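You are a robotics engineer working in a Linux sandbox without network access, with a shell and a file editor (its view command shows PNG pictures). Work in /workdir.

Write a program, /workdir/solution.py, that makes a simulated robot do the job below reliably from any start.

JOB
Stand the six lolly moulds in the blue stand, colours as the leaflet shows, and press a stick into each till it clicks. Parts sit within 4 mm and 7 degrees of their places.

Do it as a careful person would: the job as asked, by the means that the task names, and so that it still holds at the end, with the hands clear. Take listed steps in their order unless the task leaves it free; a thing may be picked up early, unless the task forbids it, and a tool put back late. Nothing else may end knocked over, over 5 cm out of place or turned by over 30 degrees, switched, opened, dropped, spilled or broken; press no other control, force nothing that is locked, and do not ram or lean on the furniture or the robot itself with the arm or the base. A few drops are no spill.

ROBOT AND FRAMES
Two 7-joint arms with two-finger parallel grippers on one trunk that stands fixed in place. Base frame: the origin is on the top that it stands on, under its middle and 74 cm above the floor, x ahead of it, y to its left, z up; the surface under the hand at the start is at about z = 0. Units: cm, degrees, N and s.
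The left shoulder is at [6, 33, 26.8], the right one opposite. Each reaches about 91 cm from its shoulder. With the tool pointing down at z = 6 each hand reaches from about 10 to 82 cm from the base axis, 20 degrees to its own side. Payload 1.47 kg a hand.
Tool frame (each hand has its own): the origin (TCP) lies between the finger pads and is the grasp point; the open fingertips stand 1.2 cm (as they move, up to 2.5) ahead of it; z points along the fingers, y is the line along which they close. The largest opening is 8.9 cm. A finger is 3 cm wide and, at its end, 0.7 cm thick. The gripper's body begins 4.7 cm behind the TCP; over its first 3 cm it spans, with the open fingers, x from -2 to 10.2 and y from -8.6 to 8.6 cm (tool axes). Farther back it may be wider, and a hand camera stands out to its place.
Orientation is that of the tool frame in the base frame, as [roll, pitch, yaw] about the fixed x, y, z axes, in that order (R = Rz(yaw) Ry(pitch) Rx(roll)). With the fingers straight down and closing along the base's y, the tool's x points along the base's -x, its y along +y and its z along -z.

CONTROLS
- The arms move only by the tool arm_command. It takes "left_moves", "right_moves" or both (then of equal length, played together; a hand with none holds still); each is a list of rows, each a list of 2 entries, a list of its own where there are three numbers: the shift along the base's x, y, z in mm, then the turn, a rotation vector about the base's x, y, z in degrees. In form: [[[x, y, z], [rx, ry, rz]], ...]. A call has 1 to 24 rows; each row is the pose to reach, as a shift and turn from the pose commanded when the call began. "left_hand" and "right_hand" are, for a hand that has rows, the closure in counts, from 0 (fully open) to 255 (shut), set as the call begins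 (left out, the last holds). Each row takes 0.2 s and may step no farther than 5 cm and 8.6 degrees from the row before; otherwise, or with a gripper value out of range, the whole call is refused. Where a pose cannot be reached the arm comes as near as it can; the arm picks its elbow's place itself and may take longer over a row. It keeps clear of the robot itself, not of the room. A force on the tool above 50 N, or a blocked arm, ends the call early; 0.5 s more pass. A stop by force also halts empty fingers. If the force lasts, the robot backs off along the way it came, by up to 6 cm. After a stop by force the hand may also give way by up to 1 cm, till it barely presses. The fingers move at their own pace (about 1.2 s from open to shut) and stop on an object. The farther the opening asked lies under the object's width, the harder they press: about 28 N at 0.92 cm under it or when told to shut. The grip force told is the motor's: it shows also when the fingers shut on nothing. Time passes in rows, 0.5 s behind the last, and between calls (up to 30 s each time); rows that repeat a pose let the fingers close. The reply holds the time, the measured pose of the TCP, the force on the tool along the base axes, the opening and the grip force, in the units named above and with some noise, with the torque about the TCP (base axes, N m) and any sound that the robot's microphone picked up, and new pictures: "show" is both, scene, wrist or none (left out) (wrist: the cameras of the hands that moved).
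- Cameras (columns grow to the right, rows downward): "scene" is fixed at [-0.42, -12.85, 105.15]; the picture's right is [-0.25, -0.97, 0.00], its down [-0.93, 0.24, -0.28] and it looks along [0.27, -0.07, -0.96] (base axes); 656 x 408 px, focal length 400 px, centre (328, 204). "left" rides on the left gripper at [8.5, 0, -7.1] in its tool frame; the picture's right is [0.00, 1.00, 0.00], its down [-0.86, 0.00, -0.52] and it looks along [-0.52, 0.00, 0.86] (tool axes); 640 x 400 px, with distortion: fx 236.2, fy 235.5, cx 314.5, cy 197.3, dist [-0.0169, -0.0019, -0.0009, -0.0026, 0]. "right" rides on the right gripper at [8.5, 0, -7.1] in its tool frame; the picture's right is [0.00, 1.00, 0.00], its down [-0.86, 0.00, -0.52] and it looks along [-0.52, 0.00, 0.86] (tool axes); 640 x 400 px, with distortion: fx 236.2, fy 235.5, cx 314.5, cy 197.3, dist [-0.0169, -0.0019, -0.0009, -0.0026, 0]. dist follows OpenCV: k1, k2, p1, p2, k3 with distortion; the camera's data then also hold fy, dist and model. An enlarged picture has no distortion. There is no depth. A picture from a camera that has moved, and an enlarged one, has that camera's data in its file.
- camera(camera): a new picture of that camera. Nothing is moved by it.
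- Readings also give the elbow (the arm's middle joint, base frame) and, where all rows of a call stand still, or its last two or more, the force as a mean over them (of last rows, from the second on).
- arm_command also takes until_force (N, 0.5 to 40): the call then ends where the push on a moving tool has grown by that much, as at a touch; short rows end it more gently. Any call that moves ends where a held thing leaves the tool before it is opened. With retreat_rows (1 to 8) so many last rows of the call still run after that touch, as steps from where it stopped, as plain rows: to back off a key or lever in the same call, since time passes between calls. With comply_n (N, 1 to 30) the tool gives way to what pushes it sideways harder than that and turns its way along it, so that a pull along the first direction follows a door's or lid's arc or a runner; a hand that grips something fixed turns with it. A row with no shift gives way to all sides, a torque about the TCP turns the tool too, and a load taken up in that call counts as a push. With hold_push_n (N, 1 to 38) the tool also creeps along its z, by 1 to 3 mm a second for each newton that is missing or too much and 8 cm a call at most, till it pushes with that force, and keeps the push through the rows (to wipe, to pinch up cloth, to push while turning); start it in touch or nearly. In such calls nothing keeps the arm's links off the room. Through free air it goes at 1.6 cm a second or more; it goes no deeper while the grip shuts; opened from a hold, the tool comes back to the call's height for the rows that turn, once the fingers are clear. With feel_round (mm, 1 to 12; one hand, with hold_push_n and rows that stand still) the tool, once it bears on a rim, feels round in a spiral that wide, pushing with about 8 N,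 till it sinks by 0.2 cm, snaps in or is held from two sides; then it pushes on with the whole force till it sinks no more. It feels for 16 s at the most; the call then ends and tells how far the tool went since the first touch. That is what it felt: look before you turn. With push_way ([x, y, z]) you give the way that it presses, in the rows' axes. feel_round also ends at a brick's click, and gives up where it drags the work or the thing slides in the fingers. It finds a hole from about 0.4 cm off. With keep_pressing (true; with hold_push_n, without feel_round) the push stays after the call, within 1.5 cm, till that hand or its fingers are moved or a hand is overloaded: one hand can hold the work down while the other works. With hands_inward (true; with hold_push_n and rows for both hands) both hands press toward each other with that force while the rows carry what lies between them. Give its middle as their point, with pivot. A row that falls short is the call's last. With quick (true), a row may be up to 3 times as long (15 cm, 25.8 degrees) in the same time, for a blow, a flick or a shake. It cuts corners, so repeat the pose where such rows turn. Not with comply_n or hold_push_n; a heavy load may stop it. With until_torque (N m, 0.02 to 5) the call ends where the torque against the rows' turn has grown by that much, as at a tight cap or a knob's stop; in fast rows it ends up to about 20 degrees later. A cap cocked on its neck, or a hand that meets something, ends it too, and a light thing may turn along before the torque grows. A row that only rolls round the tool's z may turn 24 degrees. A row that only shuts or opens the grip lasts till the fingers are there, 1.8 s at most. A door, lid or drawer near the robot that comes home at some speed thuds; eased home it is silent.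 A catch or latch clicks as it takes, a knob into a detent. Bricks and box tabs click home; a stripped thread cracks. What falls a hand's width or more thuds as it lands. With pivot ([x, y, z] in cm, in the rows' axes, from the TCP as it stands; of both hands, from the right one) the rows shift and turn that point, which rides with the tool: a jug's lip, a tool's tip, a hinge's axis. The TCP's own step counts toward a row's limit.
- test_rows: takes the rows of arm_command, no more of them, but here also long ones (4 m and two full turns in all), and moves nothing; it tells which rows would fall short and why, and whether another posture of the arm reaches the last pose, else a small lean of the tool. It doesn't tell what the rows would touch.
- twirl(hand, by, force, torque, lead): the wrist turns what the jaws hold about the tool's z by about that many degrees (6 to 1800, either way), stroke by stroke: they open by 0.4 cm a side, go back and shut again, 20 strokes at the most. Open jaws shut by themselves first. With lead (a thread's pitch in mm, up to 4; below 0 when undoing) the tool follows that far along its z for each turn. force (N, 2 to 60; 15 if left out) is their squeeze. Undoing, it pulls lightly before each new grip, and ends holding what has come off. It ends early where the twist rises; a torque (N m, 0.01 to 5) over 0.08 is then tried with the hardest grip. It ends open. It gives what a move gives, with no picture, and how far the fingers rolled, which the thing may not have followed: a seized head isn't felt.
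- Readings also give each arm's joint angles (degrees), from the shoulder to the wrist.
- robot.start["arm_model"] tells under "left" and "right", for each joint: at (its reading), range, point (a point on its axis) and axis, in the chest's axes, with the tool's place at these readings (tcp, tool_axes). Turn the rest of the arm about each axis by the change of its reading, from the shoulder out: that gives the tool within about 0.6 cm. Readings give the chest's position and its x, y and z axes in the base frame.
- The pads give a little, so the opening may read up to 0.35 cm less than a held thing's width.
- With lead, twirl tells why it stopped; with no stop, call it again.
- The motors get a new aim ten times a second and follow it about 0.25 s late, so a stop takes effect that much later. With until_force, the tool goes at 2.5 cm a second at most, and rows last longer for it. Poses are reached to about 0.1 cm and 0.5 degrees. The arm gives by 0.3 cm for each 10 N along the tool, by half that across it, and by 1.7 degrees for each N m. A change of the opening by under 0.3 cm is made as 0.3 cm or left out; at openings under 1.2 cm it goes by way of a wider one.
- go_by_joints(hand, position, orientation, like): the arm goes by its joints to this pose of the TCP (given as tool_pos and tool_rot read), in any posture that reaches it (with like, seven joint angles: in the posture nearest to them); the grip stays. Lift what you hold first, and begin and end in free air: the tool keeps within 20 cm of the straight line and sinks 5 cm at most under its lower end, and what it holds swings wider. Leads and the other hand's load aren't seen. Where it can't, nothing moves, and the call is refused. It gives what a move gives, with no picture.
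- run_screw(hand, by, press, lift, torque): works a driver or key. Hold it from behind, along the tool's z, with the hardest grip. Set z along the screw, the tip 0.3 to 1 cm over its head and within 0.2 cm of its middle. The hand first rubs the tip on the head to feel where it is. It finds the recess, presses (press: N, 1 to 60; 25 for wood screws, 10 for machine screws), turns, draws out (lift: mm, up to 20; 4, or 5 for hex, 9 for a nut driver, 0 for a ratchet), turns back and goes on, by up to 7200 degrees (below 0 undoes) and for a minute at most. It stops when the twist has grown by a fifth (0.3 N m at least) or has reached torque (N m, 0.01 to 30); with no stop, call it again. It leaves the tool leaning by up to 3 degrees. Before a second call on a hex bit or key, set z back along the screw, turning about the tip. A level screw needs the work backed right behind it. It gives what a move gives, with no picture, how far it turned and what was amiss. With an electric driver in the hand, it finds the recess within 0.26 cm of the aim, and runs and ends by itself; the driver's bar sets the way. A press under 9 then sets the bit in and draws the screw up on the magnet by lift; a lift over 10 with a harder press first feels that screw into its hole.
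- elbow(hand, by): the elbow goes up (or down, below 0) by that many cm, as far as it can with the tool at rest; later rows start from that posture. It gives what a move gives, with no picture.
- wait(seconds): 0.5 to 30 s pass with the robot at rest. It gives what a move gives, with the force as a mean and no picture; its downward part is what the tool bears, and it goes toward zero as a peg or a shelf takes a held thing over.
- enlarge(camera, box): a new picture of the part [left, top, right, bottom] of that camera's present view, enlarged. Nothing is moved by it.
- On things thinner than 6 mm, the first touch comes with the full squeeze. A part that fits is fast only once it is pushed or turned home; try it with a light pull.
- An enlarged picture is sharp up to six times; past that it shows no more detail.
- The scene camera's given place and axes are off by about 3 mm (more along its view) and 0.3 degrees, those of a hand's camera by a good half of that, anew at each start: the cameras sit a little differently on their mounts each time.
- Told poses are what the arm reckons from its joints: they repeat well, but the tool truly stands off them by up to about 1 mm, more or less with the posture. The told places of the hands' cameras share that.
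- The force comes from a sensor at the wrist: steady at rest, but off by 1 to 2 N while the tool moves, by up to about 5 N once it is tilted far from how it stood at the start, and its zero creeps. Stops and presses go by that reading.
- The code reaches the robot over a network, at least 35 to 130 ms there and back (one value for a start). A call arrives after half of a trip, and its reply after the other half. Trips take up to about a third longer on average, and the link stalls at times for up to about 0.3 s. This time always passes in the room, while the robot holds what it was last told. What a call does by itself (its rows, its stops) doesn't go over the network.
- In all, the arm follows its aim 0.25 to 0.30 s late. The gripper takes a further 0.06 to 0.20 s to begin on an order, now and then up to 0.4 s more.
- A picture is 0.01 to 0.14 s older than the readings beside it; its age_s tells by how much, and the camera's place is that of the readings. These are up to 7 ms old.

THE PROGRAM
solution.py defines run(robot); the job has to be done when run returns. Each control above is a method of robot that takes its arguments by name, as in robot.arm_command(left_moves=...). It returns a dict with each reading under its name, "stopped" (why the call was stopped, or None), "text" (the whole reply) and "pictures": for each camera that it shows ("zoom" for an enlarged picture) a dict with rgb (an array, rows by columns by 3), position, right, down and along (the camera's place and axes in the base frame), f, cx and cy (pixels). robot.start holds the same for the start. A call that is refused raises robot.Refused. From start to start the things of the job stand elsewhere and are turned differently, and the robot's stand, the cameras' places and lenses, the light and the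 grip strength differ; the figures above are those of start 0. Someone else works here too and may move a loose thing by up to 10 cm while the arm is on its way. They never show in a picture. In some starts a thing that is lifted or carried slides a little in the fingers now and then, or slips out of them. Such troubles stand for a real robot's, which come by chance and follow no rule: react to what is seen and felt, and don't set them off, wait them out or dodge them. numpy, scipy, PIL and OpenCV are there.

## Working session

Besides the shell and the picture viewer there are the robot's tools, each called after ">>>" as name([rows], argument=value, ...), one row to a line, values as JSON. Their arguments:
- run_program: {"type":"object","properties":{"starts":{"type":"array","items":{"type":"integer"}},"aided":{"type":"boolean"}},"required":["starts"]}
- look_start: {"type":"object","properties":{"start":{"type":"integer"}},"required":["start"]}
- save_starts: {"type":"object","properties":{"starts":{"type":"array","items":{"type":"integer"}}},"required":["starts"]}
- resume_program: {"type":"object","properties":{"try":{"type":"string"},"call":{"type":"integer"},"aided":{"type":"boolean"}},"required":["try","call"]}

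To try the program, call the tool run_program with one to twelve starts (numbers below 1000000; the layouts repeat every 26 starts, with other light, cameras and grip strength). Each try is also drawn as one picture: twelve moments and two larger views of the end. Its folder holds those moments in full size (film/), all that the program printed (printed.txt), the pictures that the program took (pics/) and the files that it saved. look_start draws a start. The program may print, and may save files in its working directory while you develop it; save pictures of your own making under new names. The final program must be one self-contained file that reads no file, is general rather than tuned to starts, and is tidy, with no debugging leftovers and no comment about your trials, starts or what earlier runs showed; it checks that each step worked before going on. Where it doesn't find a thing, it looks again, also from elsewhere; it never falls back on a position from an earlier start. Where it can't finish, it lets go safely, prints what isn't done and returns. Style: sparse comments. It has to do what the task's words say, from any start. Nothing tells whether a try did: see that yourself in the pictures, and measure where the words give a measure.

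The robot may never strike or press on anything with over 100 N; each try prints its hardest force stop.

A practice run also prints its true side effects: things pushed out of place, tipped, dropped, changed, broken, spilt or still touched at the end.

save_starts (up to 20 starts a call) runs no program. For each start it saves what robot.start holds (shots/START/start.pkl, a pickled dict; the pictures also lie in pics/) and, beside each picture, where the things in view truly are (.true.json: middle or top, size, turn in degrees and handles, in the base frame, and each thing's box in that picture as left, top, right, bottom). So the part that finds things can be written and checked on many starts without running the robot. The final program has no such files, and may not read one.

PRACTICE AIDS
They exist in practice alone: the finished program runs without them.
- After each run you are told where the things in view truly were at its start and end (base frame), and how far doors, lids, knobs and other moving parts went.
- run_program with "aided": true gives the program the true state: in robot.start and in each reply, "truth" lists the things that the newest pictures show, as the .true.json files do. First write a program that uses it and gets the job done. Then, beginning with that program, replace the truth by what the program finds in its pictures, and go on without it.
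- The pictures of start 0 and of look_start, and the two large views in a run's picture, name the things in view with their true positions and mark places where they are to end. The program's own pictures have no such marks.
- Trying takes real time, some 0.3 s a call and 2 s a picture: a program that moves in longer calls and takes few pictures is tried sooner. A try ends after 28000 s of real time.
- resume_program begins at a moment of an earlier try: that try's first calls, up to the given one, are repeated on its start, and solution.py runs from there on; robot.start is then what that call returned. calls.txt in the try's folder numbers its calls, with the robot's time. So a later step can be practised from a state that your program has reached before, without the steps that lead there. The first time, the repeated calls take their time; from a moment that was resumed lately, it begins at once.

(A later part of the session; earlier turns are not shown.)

```bash
cd /workdir && cat dev/p2_see.py dev/p3_things.py
```

```text
# ---------------------------------------------------------------- seeing

def ramp(value, low, high):
    return np.clip((value - low) / (high - low), 0, 1)


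def sample(image, uv):
    line = np.float32(uv).reshape(-1, 2)
    sheet = np.resize(line, (len(line) // 256 + 1, 256, 2))
    values = cv2.remap(image, sheet, None, cv2.INTER_LINEAR, borderMode=cv2.BORDER_REPLICATE)
    return values.reshape(-1, *image.shape[2:])[:len(line)].reshape(*uv.shape[:-1], *image.shape[2:])


class View:
    """A picture from a hand's camera, with maps of its colours."""

    def __init__(self, picture, tool, width):
        self.tool = tool
        self.rgb = np.float32(picture["rgb"])
        self.size = np.array(self.rgb.shape[1::-1])
        self.focal = picture["f"]
        self.centre = np.array([picture["cx"], picture["cy"]]) - 0.5
        self.eye = np.array(picture["position"], float)
        self.axes = np.column_stack([picture[k] for k in ("right", "down", "along")])
        self.fingers = Hand(tool, width, parts=7)
        log = np.log(cv2.GaussianBlur(self.rgb, (0, 0), 0.7) + 8)
        self.chroma = log[..., :2] - log[..., 1:]
        red, yellow = self.chroma[..., 0], self.chroma[..., 1]
        self.maps = {
            "green": ramp(np.minimum(-red, yellow), 0.06, 0.22),
            "blue": ramp(np.minimum(-red, -yellow), 0.04, 0.16),
            "cool": ramp(-red, 0.1, 0.25),
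            "vivid": norm(self.chroma, axis=2) * np.where(red > 0, 3, 0).astype(np.float32),
            "dark": ramp(log[..., 0], 4.7, 4.0),
            "fruit": ramp(np.maximum(red - 0.36, np.minimum(red, yellow / 2 - 0.28)), 0, 0.12),
            "pale": ramp(np.abs(red) + np.abs(yellow), 0.6, 0.1) * ramp(log[..., 1], 3.8, 4.4)}

    def moved(self, m):
        view = copy.copy(self)
        view.eye, view.axes = apply(m, self.eye), m[:3, :3] @ self.axes
        return view

    def corrected(self, mount_error):
        return self.moved(pose(at=self.tool[:3, :3] @ mount_error))

    def project(self, points):
        local = (points - self.eye) @ self.axes
        return self.focal * local[..., :2] / np.maximum(local[..., 2:], 1e-3) + self.centre

    def scale(self, points):
        """Pixels per cm at these points."""
        return self.focal / np.maximum((points - self.eye) @ self.axes[:, 2], 1.0)

    def at(self, image, points):
        return sample(image, self.project(points))

    def sees(self, points, things=(), slack=0.4):
        uv = self.project(points)
        seen = ((uv > 1) & (uv < self.size - 2)).all(-1) & ((points - self.eye) @ self.axes[:, 2] > 1)
        seen[seen] = ~self.fingers.hides(self.eye, points[seen], 0.0)
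        for thing in things:
            seen[seen] = ~thing.hides(self.eye, points[seen], slack)
        return seen

    def paint(self, things):
        canvas = np.zeros(self.size[::-1], np.uint8)
        for points in (solid for thing in things for solid in thing.solids()):
            if ((points - self.eye) @ self.axes[:, 2]).min() > 0.5:
                cv2.fillConvexPoly(canvas, cv2.convexHull(np.int32(8 * self.project(points) + 4)), 1, shift=3)
        return canvas


def match(views, colour, templates, area, pitch, yaws, things=(), count=1, apart=3.0, enough=2):
    """Slides weighted point templates over the area. Returns the best (score, template's index, pose)."""
    reach = int(max(norm(p[:, :2], axis=1).max() for p, _ in templates) / pitch) + 2
    xs, ys = (np.arange(a - reach * pitch, b + reach * pitch, pitch) for a, b in np.reshape(area, (2, 2)))
    nx, ny = len(xs) - 2 * reach, len(ys) - 2 * reach
    layers = {}
    for level in {round(z / pitch) for p, _ in templates for z in p[:, 2]}:
        points = np.stack(np.meshgrid(xs, ys, level * pitch, indexing="ij"), -1).reshape(-1, 3)
        seen = np.array([v.sees(points, things) for v in views])
        value = np.array([v.at(v.maps[colour], points) for v in views])
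        mean = (value * seen).sum(0) / np.maximum(seen.sum(0), enough)
        layers[level] = np.float32(mean ** 2).reshape(len(xs), len(ys))
    found = []
    for index, (points, weights) in enumerate(templates):
        for yaw in yaws:
            score = np.zeros((nx, ny), np.float32)
            cells = np.rint(apply(turn("z", yaw), points) / pitch).astype(int) + (reach, reach, 0)
            for (i, j, level), weight in zip(cells, np.float32(weights)):
                score += weight * layers[level][i:i + nx, j:j + ny]
            for _ in range(count):
                i, j = np.unravel_index(score.argmax(), score.shape)
                found.append((float(score[i, j]), index, flat(xs[i + reach], ys[j + reach], yaw)))
                r = int(apart / pitch)
                score[max(i - r, 0):i + r + 1, max(j - r, 0):j + r + 1] = -9
    return sorted(found, key=lambda f: -f[0])


def distinct(things, count, apart, angle=180):
    """The first things of the list that differ from each other in place or in turn."""
    kept = []
    for thing in things:
        if not any(gap(thing.pose, k.pose) < apart and angle_between(nearer_flip(thing.pose, k.pose), k.pose) < angle
                   for k in kept):
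            kept.append(thing)
            if len(kept) == count:
                break
    return kept


def contrast(inside, outside):
    """A template that scores 1 where the colour fills the inside and is missing outside."""
    weights = np.r_[np.full(len(inside), 1 / len(inside)), np.full(len(outside), -1 / max(len(outside), 1))]
    return np.vstack([inside, np.reshape(outside, (-1, 3))]), weights


def edge_profiles(thing, view, things, steps):
    """Points on a thing's edges, their normals, and how clear an edge the picture shows along these."""
    contours = thing.contours(view)
    points, ways = map(np.concatenate, zip(*contours, *thing.creases(view)))
    seen = view.sees(points, [t for t in things if t is not thing or thing.loops])
    on_contour = seen[:sum(len(p) for p, _ in contours)].sum()
    points, ways = points[seen], ways[seen]
    normals = np.cross(ways, points - view.eye)
    normals /= np.maximum(norm(normals, axis=1, keepdims=True), 1e-9)
    pixel = np.maximum(1 / view.scale(points)[:, None], steps[1] - steps[0])

    def across(image, half):
        return [view.at(image, points[:, None] + normals[:, None] * (steps + d)[..., None]) for d in (-half, half)]

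    inner, outer = across(view.rgb, 0.8 * pixel)
    slope = norm(inner - outer, axis=-1)
    peaks = slope * np.pad(slope[:, 1:-1] >= np.maximum(slope[:, :-2], slope[:, 2:]), ((0, 0), (1, 1)))
    peaks /= norm(inner + outer, axis=-1) / 2 + 60
    if thing.outlined:
        inner, outer = across(view.maps[thing.outlined], 2 * pixel)
        peaks[:on_contour] *= np.clip(inner - outer, 0, 1)[:on_contour]
    return points, normals, peaks / (peaks + 0.1)


def refine(thing, views, things, spread, reaches=(0.5, 0.3, 0.2, 0.15), axes=np.eye(3)):
    """Pulls a thing's edges onto those in the pictures. Returns how well they then agree, from 0 to 1.

    The spread tells how far the pose may be off along and about the axes.
    """
    both = np.kron(np.eye(2), axes)
    prior = both @ np.diag(np.r_[spread[:3], np.radians(spread[3:])] ** -2.0) @ both.T
    dice = np.random.default_rng(0).normal(size=(500, 6)) * np.linspace(0, 1.3, 500)[:, None] ** 0.5
    moved, agreement = np.zeros(6), 0.0
    for reach in reaches:
        steps = np.linspace(-2, 2, 41) * reach
        points, normals, clear = map(np.concatenate, zip(*(edge_profiles(thing, v, things, steps) for v in views)))
        if len(points) < 12:
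            return 0.0
        centre, each = thing.pose[:3, 3], np.arange(len(points))
        rows = np.hstack([normals, np.cross(points - centre, normals)])
        tries = dice @ inv(np.linalg.cholesky(rows.T @ rows * 4 / len(points) / reach ** 2 + prior))
        blurred = ndimage.gaussian_filter1d(clear, 2.0, axis=1, mode="constant") * 5
        cells = np.clip(np.rint(tries @ rows.T * 10 / reach).astype(int) + 20, 0, 40)
        step = tries[np.argmax(blurred[each, cells].sum(1) - ((tries + moved) @ prior * (tries + moved)).sum(1))]
        for gate in reach * np.array([0.6, 0.5, 0.4, 0.4]):
            near = clear * np.exp(-0.5 * ((steps - (rows @ step)[:, None]) / gate) ** 2)
            offsets, weights = steps[near.argmax(1)], near.max(1) / 0.15 ** 2
            step = np.linalg.solve(rows.T * weights @ rows + prior, rows.T * weights @ offsets - prior @ moved)
        thing.pose = pose(at=centre) @ twist(step) @ pose(at=-centre) @ thing.pose
        moved += step
        agreement = near.max(1).mean()
    return agreement


class Evidence:
    """What speaks for and against a thing of one colour, at each pixel of some views."""

    def __init__(self, views, kind, cover):
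        self.views, self.values = views, []
        for view in views:
            value = (1 + kind.opacity) * view.maps[kind.colour] - kind.opacity
            hidden = view.paint([view.fingers, *cover]) > 0
            self.values.append(np.where(hidden, np.maximum(value, 0), value))

    def without(self, things):
        rest = copy.copy(self)
        rest.values = [np.where(cv2.dilate(view.paint(things), None) > 0, 0, value)
                       for view, value in zip(self.views, self.values)]
        return rest

    def support(self, thing):
        """The mean area in a view, in square cm, that the thing accounts for."""
        areas = []
        for view, value in zip(self.views, self.values):
            mask = view.paint([thing])
            if mask.any():
                areas.append(cv2.mean(value, mask)[0] * cv2.countNonZero(mask) / view.scale(thing.middle) ** 2)
        return sum(areas) / max(len(areas), min(len(self.views), 2))

    def left_over(self, region):
        """The largest area of the colour that any view shows in this region, thin fringes aside."""
        areas = []
        for view, value in zip(self.views, self.values):
            scale = view.scale(region.middle)
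            fringe = np.ones((int(0.4 * scale) + 1,) * 2, np.uint8)
            mask = cv2.morphologyEx(view.paint([region]) * (value > 0.5), cv2.MORPH_OPEN, fringe)
            areas.append(cv2.countNonZero(mask) / scale ** 2)
        return max(areas)


def explain(evidence, guesses, count, things):
    """Picks and refines up to so many guesses, till they account for the colour in the views."""
    def best_beside(others, rival=None):
        rest = evidence.without(others)
        ranked = sorted((g for g in guesses if all(gap(g.pose, o.pose) > g.elbow_room for o in others)),
                        key=lambda g: -rest.support(g))
        tried = [copy.copy(g) for g in ranked[:5] + ([rival] if rival else [])]
        for guess in tried:
            guess.agreement = refine(guess, evidence.views, things + others, guess.spread, (0.6, 0.4, 0.25, 0.15))
            guess.support = rest.support(guess)
        best = max(tried, key=lambda g: g.support * (0.3 + g.agreement), default=None)
        return [best] if best and best.support > best.least_support else []

    chosen = []
    while len(chosen) < count and (more := best_beside(chosen)):
        chosen += more
    for thing in list(chosen):
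        chosen.remove(thing)
        chosen += best_beside(chosen, thing)
    return chosen


def hue(views, points):
    """The angle of the colour at these points: it grows from red through orange to yellow."""
    return heading(sum(view.at(view.chroma, points)[view.sees(points)].sum(0) for view in views))


def mount_error(views):
    """How far a hand's camera sits from its told place, by how its open fingers appear."""
    fingers = OpenFingers(np.eye(4))
    views = [view.moved(inv(view.tool)) for view in views]
    for view in views:
        view.fingers = Thing(np.eye(4))
    agreement = refine(fingers, views, [], (0.3, 0.3, 0.3, 0.01, 0.01, 0.01), (0.3, 0.2, 0.1, 0.07))
    return -fingers.pose[:3, 3] if agreement > 0.25 else np.zeros(3)


# ---------------------------------------------------------------- the things

def slab(length, width, low, high, x=0.0, y=0.0):
    return x - length / 2, x + length / 2, y - width / 2, y + width / 2, low, high


def ring(length, width, z, pitch):
    return along_loop(outline(length, width, 0.01, z), pitch)[0]


@cache
def skin(boxes, pitch):
    """Points on the surface of the union of the boxes."""
    points = np.vstack([lattice(box, pitch) for box in boxes])
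    limits, exposed = np.array(boxes), np.zeros(len(points), bool)
    for nudge in np.vstack([np.eye(3), -np.eye(3)]) * 0.01:
        p = (points + nudge)[:, None]
        exposed |= ~((p >= limits[:, ::2] - 1e-6) & (p <= limits[:, 1::2] + 1e-6)).all(2).any(1)
    return points[exposed]


class Thing:
    """Boxes give its bulk, loops its sharp edges and hulls the convex parts of its outline."""

    boxes, loops, hulls = [], [], []
    outlined = None
    pitch = 0.5

    def __init__(self, place):
        self.pose = place

    @property
    def cloud(self):
        return apply(self.pose, skin(tuple(map(tuple, self.boxes)), self.pitch))

    @property
    def middle(self):
        return apply(self.pose, np.reshape(self.boxes, (-1, 3, 2)).mean((0, 2)))

    def distance(self, points):
        local, boxes = apply(inv(self.pose), points)[:, None], np.array(self.boxes)
        beyond = np.maximum(boxes[:, ::2] - local, local - boxes[:, 1::2])
        return (norm(np.maximum(beyond, 0), axis=2) + np.minimum(beyond.max(2), 0)).min(1)

    def hides(self, eye, points, slack):
        back = inv(self.pose)
        eye, rays = apply(back, eye), np.float32((points - eye) @ back[:3, :3].T).T + np.float32(1e-7)
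        end = 1 - slack / norm(rays, axis=0)
        hidden = np.zeros(len(points), bool)
        for box in self.boxes:
            low, high = (np.float32(np.array(box[k::2]) - eye)[:, None] / rays for k in (0, 1))
            enter, leave = np.minimum(low, high).max(0), np.maximum(low, high).min(0)
            hidden |= (enter < leave) & (enter < end) & (enter > 0)
        return hidden

    def solids(self):
        return [apply(self.pose, h) for h in self.hulls or map(corners, self.boxes)]

    def contours(self, view):
        """Points on its outline, and their directions."""
        return contour(view, [apply(self.pose, h) for h in self.hulls])

    def creases(self, view):
        return [along_loop(apply(self.pose, loop), self.pitch) for loop in self.loops]


def contour(view, hulls, common=False):
    """The outline of all the hulls together, or of the part of the picture that they have in common."""
    rims = [h[cv2.convexHull(np.float32(view.project(h)), returnPoints=False)[:, 0]] for h in hulls]
    found = []
    for rim in rims:
        points, ways = along_loop(rim, 0.3)
        keep = np.ones(len(points), bool)
        for other in rims:
            if other is not rim:
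                keep &= within(view.project(other), view.project(points)) == common
        found.append((points[keep], ways[keep]))
    return found


def within(polygon, uv):
    sides = np.roll(polygon, -1, 0) - polygon
    offset = uv[:, None] - polygon
    return (sides[:, 0] * offset[..., 1] - sides[:, 1] * offset[..., 0] >= -norm(sides, axis=1)).all(1)


class Hand(Thing):
    pitch = 0.8

    def __init__(self, place, width, parts=None):
        super().__init__(place)
        half = hand_boxes(round(width, 1))[:parts]
        self.boxes = [*half, *half[:, [0, 1, 3, 2, 4, 5]] * (1, 1, -1, -1, 1, 1)]


class Region(Thing):
    def __init__(self, middle, size, height):
        super().__init__(shift(*middle[:2]))
        self.boxes = [slab(size, size, 0, height)]


class OpenFingers(Thing):
    hulls = [corners(box) * (1, side, 1) for side in (1, -1)
             for box in ((-1.5, 1.5, 4.45, 5.2, -2.7, 1.12), (-0.8, 0.8, 5.0, 5.77, -2.7, 0.25))]
    outlined = "dark"


class Trunk(Thing):
    boxes = [slab(10, 10, 0, 4.2), (-12, 6.4, -3.2, 3.2, 4, 9.5), (-5, 0, -2, 2, 9, 60)]
    boxes += [slab(12, 12, 0, 34, 6, y) for y in (33, -33)]
    pitch = 1.0


class Leaflet(Thing):
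    """A card that leans back, with y pointing away from the reader."""

    colour = "cool"
    face = shift(y=-9.88) @ turn("x", 60.2)
    boxes = [(-21.7, 21.7, 0.573 * z - 10.3, 9.7, z, z + 2.1) for z in np.arange(13) * 2.1]
    pitch = 1.2
    drawn = [(-21, 21, 0.6, 30.6), (-20, 20, 1.3, 27.5), (-10, 10, 1.3, 14.4), (0, 10, 14.4, 27.5), (10.6, 19.6, 4.1, 9.8)]
    loops = list(apply(face, [corners((*d, 0, 0))[[0, 2, 6, 4]] for d in drawn]))
    template = contrast(apply(face, np.vstack([lattice((-18, -12.5, 18.8, 20.4, 0, 0), 1.1),
                                               lattice((11.5, 18.5, 5, 9, 0, 0), 2.2)])),
                        apply(face, np.vstack([lattice((-19, -11, 15.5, 23.5, 0, 0), 8),
                                               lattice((11, 19, 2, 11.5, 0, 0), 10),
                                               lattice((-16, 16, 29, 29, 0, 0), 8)])))
    step_icons = apply(face, [(-1.5, 25.9, 0), (8.6, 25.9, 0), (18.6, 25.9, 0)])
    finished_row = apply(face, [(2.1, 7.3, 0), (4.45, 6.7, 0), (6.85, 6.1, 0)])


class Wall(Thing):
    """The room behind the leaflet, which the arms keep out of."""

    depth = 10
    boxes = [(-75, 75, depth, depth, 0, 66)]
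    pitch = 3.0


class Stand(Thing):
    colour = "blue"
    seats = [shift(x, y, 0.8) for y in (3.6, -3.6) for x in (-7.2, 0, 7.2)]
    boxes = [slab(22.4, 14, 0, 0.5)] + [slab(5.1, 3.8, 0.5, 3.6, *s[:2, 3]) for s in seats]
    loops = [outline(22.4, 14, 1.4, 0.4)] + [outline(*size, 3.6) + (*s[:2, 3], 0) for s in seats
                                            for size in ((5.15, 3.85, 0.7), (4.65, 3.35, 0.5))]
    template = contrast(np.vstack([lattice(slab(20.4, 12, 0, 0), 3), ring(18.6, 10.2, 3, 3)]), ring(25.4, 17, 0, 2))


class Tray(Thing):
    colour = "pale"
    boxes = [slab(0.6, 22, 0, 1.3, x=x) for x in (-12.2, 12.2)] + [slab(25, 0.6, 0, 1.3, y=y) for y in (-10.7, 10.7)]
    loops = [outline(25, 22, 1.2, 1.2)]
    template = contrast(ring(22.6, 19.6, 1, 1.5), ring(27.4, 24.4, 1, 1.5))
    posts = []

    def floor(self, points):
        return 0.5 * (np.abs(apply(inv(self.pose), points)[:, :2]) < (12.5, 11)).all(1)


class StickTray(Tray):
    posts = [(x, y) for x in (-7.5, 0, 7.5) for y in (5, -5)]
    boxes = Tray.boxes + [slab(*size, 0.5, 6.2, *p) for p in posts for size in ((2.8, 1.5), (2.2, 2.1))]
    loops = Tray.loops + [outline(*size, 6.2) + (*p, 0) for p in posts for size in ((2.8, 2.1, 0.5), (1.5, 0.85, 0.05))]


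@dataclass(eq=False)
class Grasp:
    pose: np.ndarray  # the tool in the part's frame, before the fingers close
    settled: np.ndarray  # the same once the pads have squared the part up
    site: str
    width: float
    opening: float
    cost: float
    square: bool = True


def both_ways(grasps):
    return [replace(g, pose=g.pose @ m, settled=g.settled @ m) for g in grasps for m in (np.eye(4), HALF_TURN)]


class Mould(Thing):
    """Its origin is under its foot. The filling shows through the wall and through the opening."""

    name, colour, outlined, opacity = "mould", "fruit", "vivid", 0.15
    boxes = [slab(4.4, 2.4, 4, 8), slab(3.7, 3.1, 4, 8), slab(4.1, 2.8, 0, 4)]
    hulls = [loft((3.8, 2.5, 0.5, 0.15), (4.3, 3.0, 0.6, 7.05))]
    window = [outline(3.75, 2.45, 0.35, z) for z in (7.35, 8)]
    core = np.vstack([lattice(slab(2.6, 1.4, 6.3, 6.3), 0.7), lattice(slab(2, 1, 1.8, 4.8), 1.5)])
    pitch = 0.35
    spread, elbow_room, least_support = (0.7, 0.7, 0.3, 0.3, 0.3, 20), 2.6, 3.0
    seat, depth, short, pinch = np.eye(4), 6.0, 0.3, 0.5
    sides = [(-70, 22), (0, 0), (70, 22)]

    def hue(self, views):
        return hue(views, apply(self.pose, lattice(slab(1.6, 0.8, 7.3, 7.3), 0.4)))

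    def contours(self, view):
        return super().contours(view) + contour(view, [apply(self.pose, w) for w in self.window], common=True)

    @staticmethod
    @cache
    def attitudes():
        return [shift(z=0.25)]

    @staticmethod
    @cache
    def grasps():
        found = []
        for (yaw, width), lean, aside, high, play in itertools.product(
                ((0, 3.1), (90, 4.4)), (0, 12, -12, 22, -22), (0, 0.7, -0.7), (0, 0.9, 1.8), (1.8, 1.0)):
            m = turn("z", yaw) @ shift(aside, 0, 6.0 + high) @ turn("y", lean) @ shift(z=1.2) @ DOWN
            cost = yaw / 200 + abs(lean) / 30 + abs(aside) + 0.5 * high + (1.8 - play) / 2
            found.append(Grasp(m, m, "top", width, width + play, cost))
        return both_ways(found)


class Stick(Thing):
    """Its origin is under the flange, with z towards the handle."""

    name, colour, outlined, opacity = "stick", "green", "green", 0.7
    boxes = [slab(2.2, 1.2, 1.8, 4.25), slab(1.8, 1.2, 0.4, 1.8), slab(5, 2.7, 0, 0.4), slab(4, 3.7, 0, 0.4),
             slab(3.6, 2.3, -0.7, 0), slab(1.15, 0.3, -5.95, -0.7)]
    hulls = [loft((1.6, 1.2, 0.3, 0.4), (2.2, 1.2, 0.3, 3.4), (1.8, 1.15, 0.3, 4.2)),
             loft((5, 3.7, 0.8, 0), (5, 3.7, 0.8, 0.4)),
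             loft((3.6, 2.3, 0.35, 0), (3.6, 2.3, 0.35, -0.35), (3.25, 1.95, 0.3, -0.7)),
             loft((1.15, 0.3, 0.02, -0.7), (1.15, 0.3, 0.02, -5.5), (0.7, 0.3, 0.02, -5.95))]
    core = np.vstack([lattice(slab(1, 0, 1.2, 3.8), 1.0), ring(4.2, 2.9, 0.1, 1.0), lattice(slab(0, 0, -5.4, -0.5), 0.5)])
    pitch = 0.35
    spread, elbow_room, least_support = (0.7, 0.7, 0.7, 15, 15, 15), 1.5, 4.0
    seat, depth, short, pinch = shift(z=7.95), 6.0, 0.6, OPEN
    sides = [(-120, 26), (0, 0), (0, 26), (120, 26)]

    def creases(self, view):
        """The ends of the handle's top, which show how far off a stick is that the camera's own hand holds."""
        points, ways = along_loop(outline(1.8, 1.15, 0.3, 4.2), 0.12)
        ends = (np.abs(ways[:, 1]) > 0.9) & (6 < apply(inv(self.pose), view.eye)[2] < 14)
        return [(apply(self.pose, points[ends]), ways[ends] @ self.pose[:3, :3].T)]

    @staticmethod
    @cache
    def attitudes():
        """Upright in a post or a socket, and the ways in which it may lie or lean."""
        found = [shift(z=6.9)]
        for lean, spin, lift in itertools.product((30, 50, 61, 72, 81, 90, 100, 109, 118), (0, 45, 90, 135), (0.25, 1.1)):
            m = turn("x", lean) @ turn("z", spin)
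            found.append(shift(z=lift - apply(m, np.vstack(Stick.hulls))[:, 2].min()) @ m)
        return found

    @staticmethod
    @cache
    def perches():
        """The ways in which it may have come to rest on the stand and the moulds."""
        return [shift(z=z) @ turn("x", lean) @ turn("z", spin) for z in np.arange(4.0, 14.0, 1.1)
                for lean in range(0, 181, 20) for spin in ((0, 60, 120) if 0 < lean < 180 else (0,))]

    @staticmethod
    @cache
    def grasps():
        """Grasps at the "top" are fit for pressing it home; the others only for handing it over."""
        found, own = [], Stick(np.eye(4)).cloud
        for (yaw, width), lean, high in itertools.product(((0, 1.2), (90, 2.2)), (0, 12, -12, 22, -22), (0, 0.8)):
            m = turn("z", yaw) @ shift(z=1.9 + abs(lean) / 45 + high) @ turn("y", lean) @ shift(z=1.3) @ DOWN
            found.append(Grasp(m, m, "top", width, width + 1.6, yaw / 150 + abs(lean) / 20 + high))
        # site, turn that brings the closing line onto y, width, where along the stick, half sizes of the patch, cost
        sites = [("handle", 0, 1.2, 2.9, 0.6, 0.8, 0.0), ("handle", 90, 2.2, 3.3, 0.3, 0.2, 0.2),
                 ("flange", 0, 3.7, 0.2, 1.5, 0.1, 0.4), ("flange", 90, 5.0, 0.2, 0.9, 0.1, 0.4),
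                 ("blade", 0, 0.3, -3.8, 0.4, 1.2, 0.0), ("blade", 90, 1.15, -3.8, 0.1, 1.2, 0.8)]
        asides = 0, 0.9, -0.9, 1.7, -1.7
        for site, yaw, width, along, half_x, half_z, cost in sites:
            patch = lattice((-half_x, half_x, 0, 0, -half_z, half_z), 0.4)
            tip, shut = fingertip(width), hand_boxes(width + 0.5)
            for angle, depth, aside in itertools.product(range(0, 360, 15), (-0.2, 0.5, 1.0, 1.7), asides):
                m = turn("y", angle) @ shift(aside, 0, depth - tip)
                local = apply(inv(m), patch)
                bite = np.minimum(1.5 - np.abs(local[:, 0]), tip - local[:, 2]).max()
                m = shift(z=along) @ turn("z", yaw) @ m
                if bite < 0.55 or clearance(m, shut, own) < 0.2:
                    continue
                for askew, play in ((0, 1.7), (0, 1.0)) + ((20, 1.7), (-20, 1.7)) * (cost < 0.3):
                    if clearance(turn("z", askew) @ m, hand_boxes(width + play), own) > 0.25:
                        total = cost + max(1.2 - bite, 0) + 0.2 * abs(aside) + 0.3 * max(0.5 - depth, 0)
                        total += abs(askew) / 30 + (1.7 - play) / 2
                        found.append(Grasp(turn("z", askew) @ m, m, site, width, width + play, total, not askew))
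        return both_ways(found)
```

```bash
cd /workdir && cat dev/p4_scene.py dev/p5_arm.py
```

```text
# ---------------------------------------------------------------- the table as known

TABLE = (4, 80, -85, 65)


def around(points, margin):
    points = np.reshape(points, (-1, 3))
    return np.column_stack([points.min(0) - margin, points.max(0) + margin])[:2].ravel()


def locate(kind, views, area, things, last=None):
    """Finds the leaflet, the stand or a tray in the area. Returns None if it isn't there."""
    yaws = range(0, 360 if kind is Leaflet else 180, 4)
    score, _, place = match(views, kind.colour, [kind.template], area, 0.8, yaws)[0]
    guesses = [kind(place)] * (score > 0.25) + ([kind(last.pose)] if last else [])
    for guess in guesses:
        cover = things + [guess] * (kind is not Leaflet)
        guess.agreement = refine(guess, views, cover, (1.5, 1.5, 0.1, 0.15, 0.15, 5), (1.0, 0.6, 0.3, 0.15))
    best = max(guesses, key=lambda g: g.agreement, default=None)
    if best is None or best.agreement < 0.2:
        return None
    if last:
        best.pose = nearer_flip(best.pose, last.pose)
    return best


class Scene:
    def __init__(self):
        self.fixed = [Trunk(np.eye(4))]
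        self.leaflet = self.stand = self.hues = None
        self.trays = {}
        self.loose = {Mould: [], Stick: []}
        self.done = {Mould: set(), Stick: set()}

    def seat(self, kind, k):
        return self.stand.pose @ Stand.seats[k] @ kind.seat

    def seated(self):
        return [kind(self.seat(kind, k)) for kind, seats in self.done.items() for k in seats]

    def things(self, *skip):
        found = self.fixed + [self.stand, *self.trays.values()] + self.loose[Mould] + self.loose[Stick] + self.seated()
        return [thing for thing in found if thing and thing not in skip]

    def floor(self, points):
        return max((tray.floor(points).max() for tray in self.trays.values()), default=0.0)

    def missing(self, kind):
        return 6 - len(self.done[kind]) - len(self.loose[kind])

    def sits(self, part, k, leeway=1):
        seat = nearer_flip(self.seat(type(part), k), part.pose)
        return gap(part.pose, seat) < 0.42 * leeway and angle_between(part.pose, seat) < 7 * leeway

    def headroom(self, links):
        """How much further each posture's joints could come to the leaflet or the wall behind it."""
        if not self.leaflet:
            return np.full(len(links), np.inf)
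        x, y, z = np.moveaxis(apply(inv(self.leaflet.pose), links), -1, 0)
        before = apply(inv(self.leaflet.pose @ Leaflet.face), links)[..., 2]
        card = np.maximum(np.maximum(np.abs(x) - 21.7, z - 27), before)
        return np.minimum(Wall.depth - y, card).min(1) - 7.5

    def find_fixtures(self, views):
        if not self.leaflet and (leaflet := locate(Leaflet, views, TABLE, [])):
            self.leaflet = leaflet
            self.fixed += [leaflet, Wall(leaflet.pose)]
        if self.leaflet and not self.stand and (stand := locate(Stand, views, TABLE, self.fixed)):
            stand.pose = nearer_flip(stand.pose, self.leaflet.pose)
            self.stand = stand
        return self.stand is not None

    def follow_stand(self, views, cover=()):
        things = self.things(self.stand) + list(cover)
        stand = locate(Stand, views, around(self.stand.pose[:3, 3], 14), things, self.stand)
        self.stand = stand or self.stand
        return stand is not None

    def follow_tray(self, kind, views, middle):
        last = self.trays.get(kind)
        if sum(view.sees(middle[None])[0] for view in views) >= min(len(views), 2):
            if tray := locate(Tray if kind is Mould else StickTray, views, around(middle, 13), self.things(last), last):
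                self.trays[kind] = tray

    def follow_fixtures(self, kind, views, spots):
        if all(view.sees(self.stand.pose[None, :3, 3])[0] for view in views):
            self.follow_stand(views)
        for owner, tray in list(self.trays.items()):
            self.follow_tray(owner, views, tray.pose[:3, 3])
        if kind not in self.trays and len(spots) > 2:
            self.follow_tray(kind, views, np.median(spots, axis=0))

    def seen_in_seat(self, kind, k, view, cover=()):
        """The part that the view shows in seat k, or None."""
        part = kind(self.seat(kind, k))
        things = [t for t in self.things() if gap(t.pose, part.pose) > 0.5] + list(cover)
        agreement = refine(part, [view], things, (0.15, 0.15, 0.1, 1, 1, 3), (0.3, 0.2, 0.1, 0.07))
        return part if agreement > 0.2 and self.sits(part, k) else None

    def spots(self, kind, views):
        """Places where wide views show the colour of this kind of part."""
        blobs = [contrast(lattice(slab(1, 1, z, z + 1), 0.5), []) for z in (1.5, 6.5)]
        found = match(views, kind.colour, blobs, TABLE, 0.6, [0], self.fixed + self.seated(), count=12)
        return [place[:3, 3] for score, _, place in found if score > 0.3]

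    def find_parts(self, kind, views, area):
        """Lists the loose parts of this kind in the area anew."""
        def inside(part):
            return area[0] < part.pose[0, 3] < area[1] and area[2] < part.pose[1, 3] < area[3]

        self.loose[kind] = [part for part in self.loose[kind] if not inside(part)]
        evidence = self.evidence(kind, views)
        guesses = [kind(m) for m in self.niches(kind)] + self.guess(kind, views, area, kind.attitudes())
        if kind is Stick and self.done[Mould] and evidence.left_over(Region(self.stand.middle, 22, 9)) > 3:
            guesses += self.guess(kind, views, around(self.stand.cloud, 3), kind.perches())
        found = explain(evidence, list(filter(inside, guesses)), self.missing(kind), self.things())
        for part in found:
            part.shade = part.hue(views) if kind is Mould else None
        self.loose[kind] += found

    def guess(self, kind, views, area, attitudes):
        """Rough poses that fit the colour in the views, several for each place."""
        templates = [contrast(apply(m, kind.core), []) for m in attitudes]
        yaws = range(0, 360, 10) if kind is Stick else range(0, 180, 30)
        hits = match(views, kind.colour, templates, area, 0.45, yaws, self.cover(), count=8, apart=2.5)
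        hits = [kind(place @ attitudes[index]) for score, index, place in hits[:6000] if score > 0.1]
        return [guess for seed in distinct(hits, 12, 2.5)
                for guess in distinct((h for h in hits if norm((h.pose - seed.pose)[:2, 3]) < 2), 12, 1.2, 22)]

    def niches(self, kind):
        """Where a part may stand upright: in a socket, a mould or a post."""
        places = [self.seat(kind, k) for k in range(6) if k not in self.done[kind]]
        if kind is Stick and Stick in self.trays:
            places += [self.trays[Stick].pose @ flat(*post, yaw, 6.9) for post in StickTray.posts for yaw in (0, 20, -20)]
        return places

    def cover(self):
        return [t for t in self.things(*self.loose[Mould], *self.loose[Stick]) if not isinstance(t, (Wall, Trunk))]

    def evidence(self, kind, views, *skip):
        """The colour of this kind that the known things, but those skipped, don't account for."""
        known = [t for t in self.things(*skip) if isinstance(t, (kind, Leaflet))]
        return Evidence(views, kind, self.cover() + self.loose[Mould if kind is Stick else Stick]).without(known)

    def learn_flavours(self):
        """Sorts the moulds into three pairs by colour, and tells whether these are plainly apart."""
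        if self.missing(Mould):
            return False
        shades = np.sort([mould.shade for mould in self.loose[Mould]])
        self.hues = shades.reshape(3, 2).mean(1)
        return np.diff(shades)[1::2].min() > 1.3 * np.diff(shades)[::2].max()

    def flavour(self, mould):
        return int(np.abs(self.hues - mould.shade).argmin())

    def follow_part(self, part, view):
        """Refines a part and its neighbours in a close view. Tells whether they are all as expected."""
        kind = type(part)
        if Stick in self.trays and gap(self.trays[Stick].pose, part.pose) < 18:
            self.follow_tray(Stick, [view], self.trays[Stick].pose[:3, 3])
        for other in self.loose[kind]:
            if gap(other.pose, part.pose) < 14:
                moved, spread = copy.copy(other), np.multiply(kind.spread, 0.4)
                other.agreement = refine(moved, [view], self.things(other), spread, (0.5, 0.3, 0.15, 0.1))
                if other.agreement > 0.22:
                    other.pose = moved.pose
        coloured = self.evidence(kind, [view], part).support(part) > kind.least_support / 2
        return (part.agreement > (0.22 if coloured else 0.3)
                and self.evidence(kind, [view]).left_over(Region(part.middle, 11, 7)) < 2.5)


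# ---------------------------------------------------------------- the arms

LENS = frame((0, 1, 0), (-0.517, 0, 0.856), (8.5, 0, -7.1))
HOVER = shift(z=12)


def viewpoint(target, distance, yaw, lean):
    """The tool's pose whose camera looks back at the target from this side."""
    eye = target + distance * (np.sin(np.radians(lean)) * ray(yaw) + (0, 0, np.cos(np.radians(lean))))
    return pose(at=eye) @ turn("z", yaw) @ turn("y", lean - 17) @ DOWN @ pose(at=-LENS[:3, 3])


class Linkage:
    """An arm's kinematics, for many postures at a time."""

    def __init__(self, model, chest):
        self.zero = np.array(model["at"], float)
        self.range = np.array(model["range"], float)
        self.axes = np.array([unit(chest[:3, :3] @ axis) for axis in model["axis"]])
        self.points = apply(chest, model["point"])
        self.tcp = chest @ frame(model["tool_axes"][0], model["tool_axes"][2], model["tcp"])
        self.shoulder = self.points[0, :2]
        self.spins = np.zeros((7, 4, 4))
        self.spins[:, :3, :3] = np.cross(np.eye(3), self.axes[:, None])
        self.spins[:, :3, 3] = np.cross(self.points, self.axes)

    def forward(self, joints):
        """The tool's poses, and the joints' axes and places."""
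        angles = np.radians(joints - self.zero)[..., None, None]
        m = np.eye(4) + np.sin(angles) * self.spins + (1 - np.cos(angles)) * (self.spins @ self.spins)
        for k in range(1, 7):
            m[:, k] = m[:, k - 1] @ m[:, k]
        axes, points = ((m[..., :3, :3] @ v[..., None])[..., 0] for v in (self.axes, self.points))
        return m[:, 6] @ self.tcp, axes, points + m[..., :3, 3]

    def solve(self, tools, joints, free=(1,) * 7):
        """Postures near the given ones that reach the poses; NaN where there is none."""
        joints = np.array(joints, float)
        for _ in range(12):
            now, axes, points = self.forward(joints)
            twists = np.cross(now[:, :3, :3], tools[:, :3, :3], axis=1).sum(2) / 2
            errors = np.hstack([(tools - now)[:, :3, 3] / 30, twists])
            if np.abs(errors).max() < 2e-4:
                break
            rates = np.dstack([np.cross(axes, now[:, None, :3, 3] - points) / 30, axes]) * np.reshape(free, (7, 1))
            steps = (rates @ np.linalg.solve(rates.swapaxes(1, 2) @ rates + 1e-3 * np.eye(6), errors[..., None]))[..., 0]
            joints += np.degrees(steps / np.maximum(2 * norm(steps, axis=1, keepdims=True), 1))
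        return np.where(norm(errors, axis=1, keepdims=True) < 0.002, joints, np.nan)

    def upright(self, tools):
        """The postures with the elbow up that reach these poses."""
        out = tools[:, :2, 3] - 22 * tools[:, :2, 2] - self.shoulder
        spin = tools[:, :2, 0] - tools[:, :2, 2] * (tools[:, 2, 0] / (tools[:, 2, 2] - 1.001))[:, None]
        seeds, way = np.tile([0.0, -25, 0, 130, 0, 65, 0], (len(tools), 1)), np.sign(self.axes[0, 2])
        seeds[:, 0], seeds[:, 6] = way * heading(out.T), way * (heading(out.T) - heading(spin.T))
        joints = self.solve(tools, seeds, (1, 1, 0, 1, 1, 1, 1))
        joints[:, 6] = wrap(joints[:, 6])
        return joints

    def track(self, tools, joints):
        """The postures on a way through these poses, or None if a joint would jump or come to its stop."""
        postures = [joints]
        for tool in tools:
            postures.append(self.solve(tool[None], postures[-1:])[0])
            margin = np.minimum(postures[-1] - self.range[:, 0], self.range[:, 1] - postures[-1])
            if not (margin.min() > 1.5 and np.abs(postures[-1] - postures[-2]).max() < 30):
                return None
        return np.array(postures)


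class Arm:
    # the joint angles beyond which a posture counts as strained, and as out of the question
    EASY = np.array([(-100, 100), (-60, 45), (-90, 90), (75, 150), (-80, 80), (38, 125), (-100, 100)])
    LIMITS = np.array([(-150, 150), (-105, 95), (-170, 170), (47, 178), (-150, 150), (6, 165), (-166, 166)])

    def __init__(self, robot, name, readings, scene):
        self.robot, self.name, self.readings, self.scene = robot, name, readings, scene
        self.side = 1 if name == "left" else -1
        chest = pose(np.transpose(readings["chest axes"]), readings["chest position"])
        self.linkage = Linkage(robot.start["arm_model"][name], chest)
        self.shoulder = self.linkage.shoulder
        self.aim = self.tool
        self.mount_error = np.zeros(3)
        self.part = self.grasp = self.in_hand = None
        self.parked = self.clicked = False

    @property
    def tool(self):
        axes = Rotation.from_euler("xyz", self.readings[self.name + "_tool_rot"], degrees=True)
        return pose(axes.as_matrix(), self.readings[self.name + "_tool_pos"])

    @property
    def width(self):
        return self.readings[self.name + "_width"]

    @property
    def joints(self):
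        return np.array(self.readings[self.name + "_joint angles"], float)

    def bearing(self, m):
        return heading(m[:2, 3] - self.shoulder)

    def radius(self, m):
        return norm(m[:2, 3] - self.shoulder)

    def polar(self, bearing, radius, height, lean=0, yaw=0):
        return flat(*(self.shoulder + radius * ray(bearing)[:2]), bearing + yaw, height) @ turn("y", -lean) @ DOWN

    def headroom(self, postures):
        """How much nearer each posture could come to the leaflet, the wall or the other arm's shoulder."""
        tools, _, points = self.linkage.forward(postures)
        links = np.concatenate([points[:, 2:], (tools @ shift(z=-8))[:, None, :3, 3]], axis=1)
        apart = norm(links[..., :2] - self.shoulder * (1, -1), axis=2).min(1)
        return np.minimum(self.scene.headroom(points[:, 2:]), apart - 20.8)

    def strains(self, tools):
        """A cost for each pose, which grows near the joints' stops, a straight wrist or elbow, and the wall."""
        tools = np.reshape(tools, (-1, 4, 4))
        costs = np.full(len(tools), np.inf)
        near = norm(tools[:, :2, 3] - 22 * tools[:, :2, 2] - self.shoulder, axis=1) < 70
        if near.any():
            postures = self.linkage.upright(tools[near])
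            beyond = ((postures[..., None] - self.EASY) / (self.LIMITS - self.EASY)).reshape(len(postures), -1)
            beyond = np.maximum(np.column_stack([beyond, 1 - self.headroom(postures) / 3]), 0)
            costs[near] = np.where((beyond < 1).all(1), 2 * (beyond ** 3).sum(1), np.inf)
        return costs

    def strains_up(self, tools):
        """The same for a way up from each pose."""
        return np.maximum(self.strains(tools), self.strains(HOVER @ tools))

    def swing(self, start, goal, pull=0):
        """The poses of an even sweep of all joints, drawn towards the shoulder by so much."""
        a, b = self.linkage.solve(start[None], [self.joints]), self.linkage.upright(goal[None])
        if np.isnan(a + b).any():
            return []
        t = np.linspace(0, 1, 200)[:, None]
        t -= 0.06 * np.sin(2 * np.pi * t)
        tools = self.linkage.forward(a + (b - a) * t)[0]
        outward = tools[:, :2, 3] - self.shoulder
        tools[:, :2, 3] -= pull * np.sin(np.pi * t) * outward / norm(outward, axis=1, keepdims=True)
        steps = np.diff(tools, axis=0)
        pace = max(norm(steps[:, :3, 3], axis=1).max() / (3.8 if self.part else 4.7),
                   np.degrees(norm(steps[:, :3, :3], axis=(1, 2)).max() / 2 ** 0.5) / 8.0, 1 / 199)
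        return [*tools[199:0:-max(int(1 / pace), 1)][:0:-1], goal]

    def manages(self, poses):
        """Whether the arm gets through the poses within its stops and with its links clear of the room."""
        postures = self.linkage.track(poses, self.joints)
        if postures is None:
            return False
        room = self.headroom(postures)
        return room.min() > min(0, room[0] - 0.5)

    def reaches(self, poses):
        some = poses[::-1][::len(poses) // 24 + 1][::-1]
        return "fall short" not in self.robot.test_rows(**self.moves(some))["text"]

    def unwind(self, is_clear):
        """Brings a shoulder that has wound up back to the upright posture, if there is room for that."""
        tool = self.tool
        goal = self.linkage.upright(tool[None])[0]
        if abs(self.joints[2]) < 30 or np.isnan(goal).any():
            return
        postures = np.linspace(self.joints, goal, 7)
        if self.headroom(postures)[1:].min() > 0 and all(map(is_clear, self.linkage.forward(postures)[0])):
            angles = Rotation.from_matrix(tool[:3, :3]).as_euler("xyz", degrees=True)
            with suppress(self.robot.Refused):
                self.readings.update(self.robot.go_by_joints(
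                    hand=self.name, position=tool[:3, 3].tolist(), orientation=angles.tolist(), like=goal.tolist()))
            self.aim = self.tool

    def moves(self, poses):
        rows, last = [], np.zeros(3)
        for m in poses:
            short = Rotation.from_matrix(m[:3, :3] @ self.aim[:3, :3].T).as_rotvec(degrees=True)
            last = min(short, short * (1 - 360 / max(norm(short), 1e-9)), key=lambda way: norm(way - last))
            rows.append([(10 * (m[:3, 3] - self.aim[:3, 3])).tolist(), last.tolist()])
        return {self.name + "_moves": rows}

    def play(self, poses, width=None, loaded=False, **options):
        """Moves through the poses. Returns why it stopped early, or None."""
        if width is not None:
            options[self.name + "_hand"] = int(np.clip(round(255 * (1 - width / 8.95)), 0, 255))
        self.parked = False
        for first in range(0, len(poses), 21):
            part = poses[first:first + 21]
            reply = self.robot.arm_command(**self.moves(part), **options)
            self.readings.update(reply)
            self.clicked |= bool(re.search(r"heard:.*(snap|click)", reply["text"]))
            short = not loaded and (gap(part[-1], self.tool) > 0.6 or angle_between(part[-1], self.tool) > 3)
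            if reply["stopped"] or short:
                self.aim = self.tool
                if self.part and not self.holds():
                    return f"the {self.part.name} has left the hand"
                return reply["stopped"] or "the arm fell short"
            self.aim = part[-1] if loaded else blend(part[-1], self.tool, 0.3)
        return None

    def follow(self, poses, **options):
        if reason := self.play(poses, **options):
            raise Setback(reason)

    def line(self, goal, step=3.5, **options):
        return self.play(straight(self.aim, goal, step), **options)

    def grip(self, width):
        self.play([self.aim], width=width, loaded=True)

    def grips(self):
        return self.readings[self.name + "_finger_force"] > 4 and self.width > 0.15

    def holds(self):
        return self.part is not None and self.grips() and self.width > 0.7 * self.grasp.width

    def load(self):
        """The held part where it is now."""
        if self.part:
            self.part.pose = self.tool @ self.in_hand
        return [self.part] if self.part else []

    def bulk(self, width):
        boxes = hand_boxes(max(width, self.width))
        if self.part:
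            points = apply(self.in_hand, np.vstack(self.part.hulls))
            low, high = points.min(0), points.max(0)
            boxes = np.vstack([boxes, (low[0], high[0], 0, max(high[1], -low[1]), low[2], high[2])])
        return boxes

    def look(self, points=None, margin=0.0):
        """A view of these points and a margin round them, or else of everything."""
        lens = self.robot.start["pictures"][self.name]
        size = np.array(lens["rgb"].shape[1::-1])
        low, high = (0, 0), size
        if points is not None:
            local = apply(inv(self.tool @ LENS), points)
            uv = np.vstack([lens["f"] * (local[:, :2] + d) / np.maximum(local[:, 2:], 1) for d in (margin, -margin)])
            uv += lens["cx"], lens["cy"]
            low = np.clip(uv.min(0), 0, size - 110)
            high = np.clip(uv.max(0), low + 110, size)
        reply = self.robot.enlarge(camera=self.name, box=[int(v) for v in (*low, *high)])
        return View(reply["pictures"]["zoom"], self.tool, self.width).corrected(self.mount_error)
```

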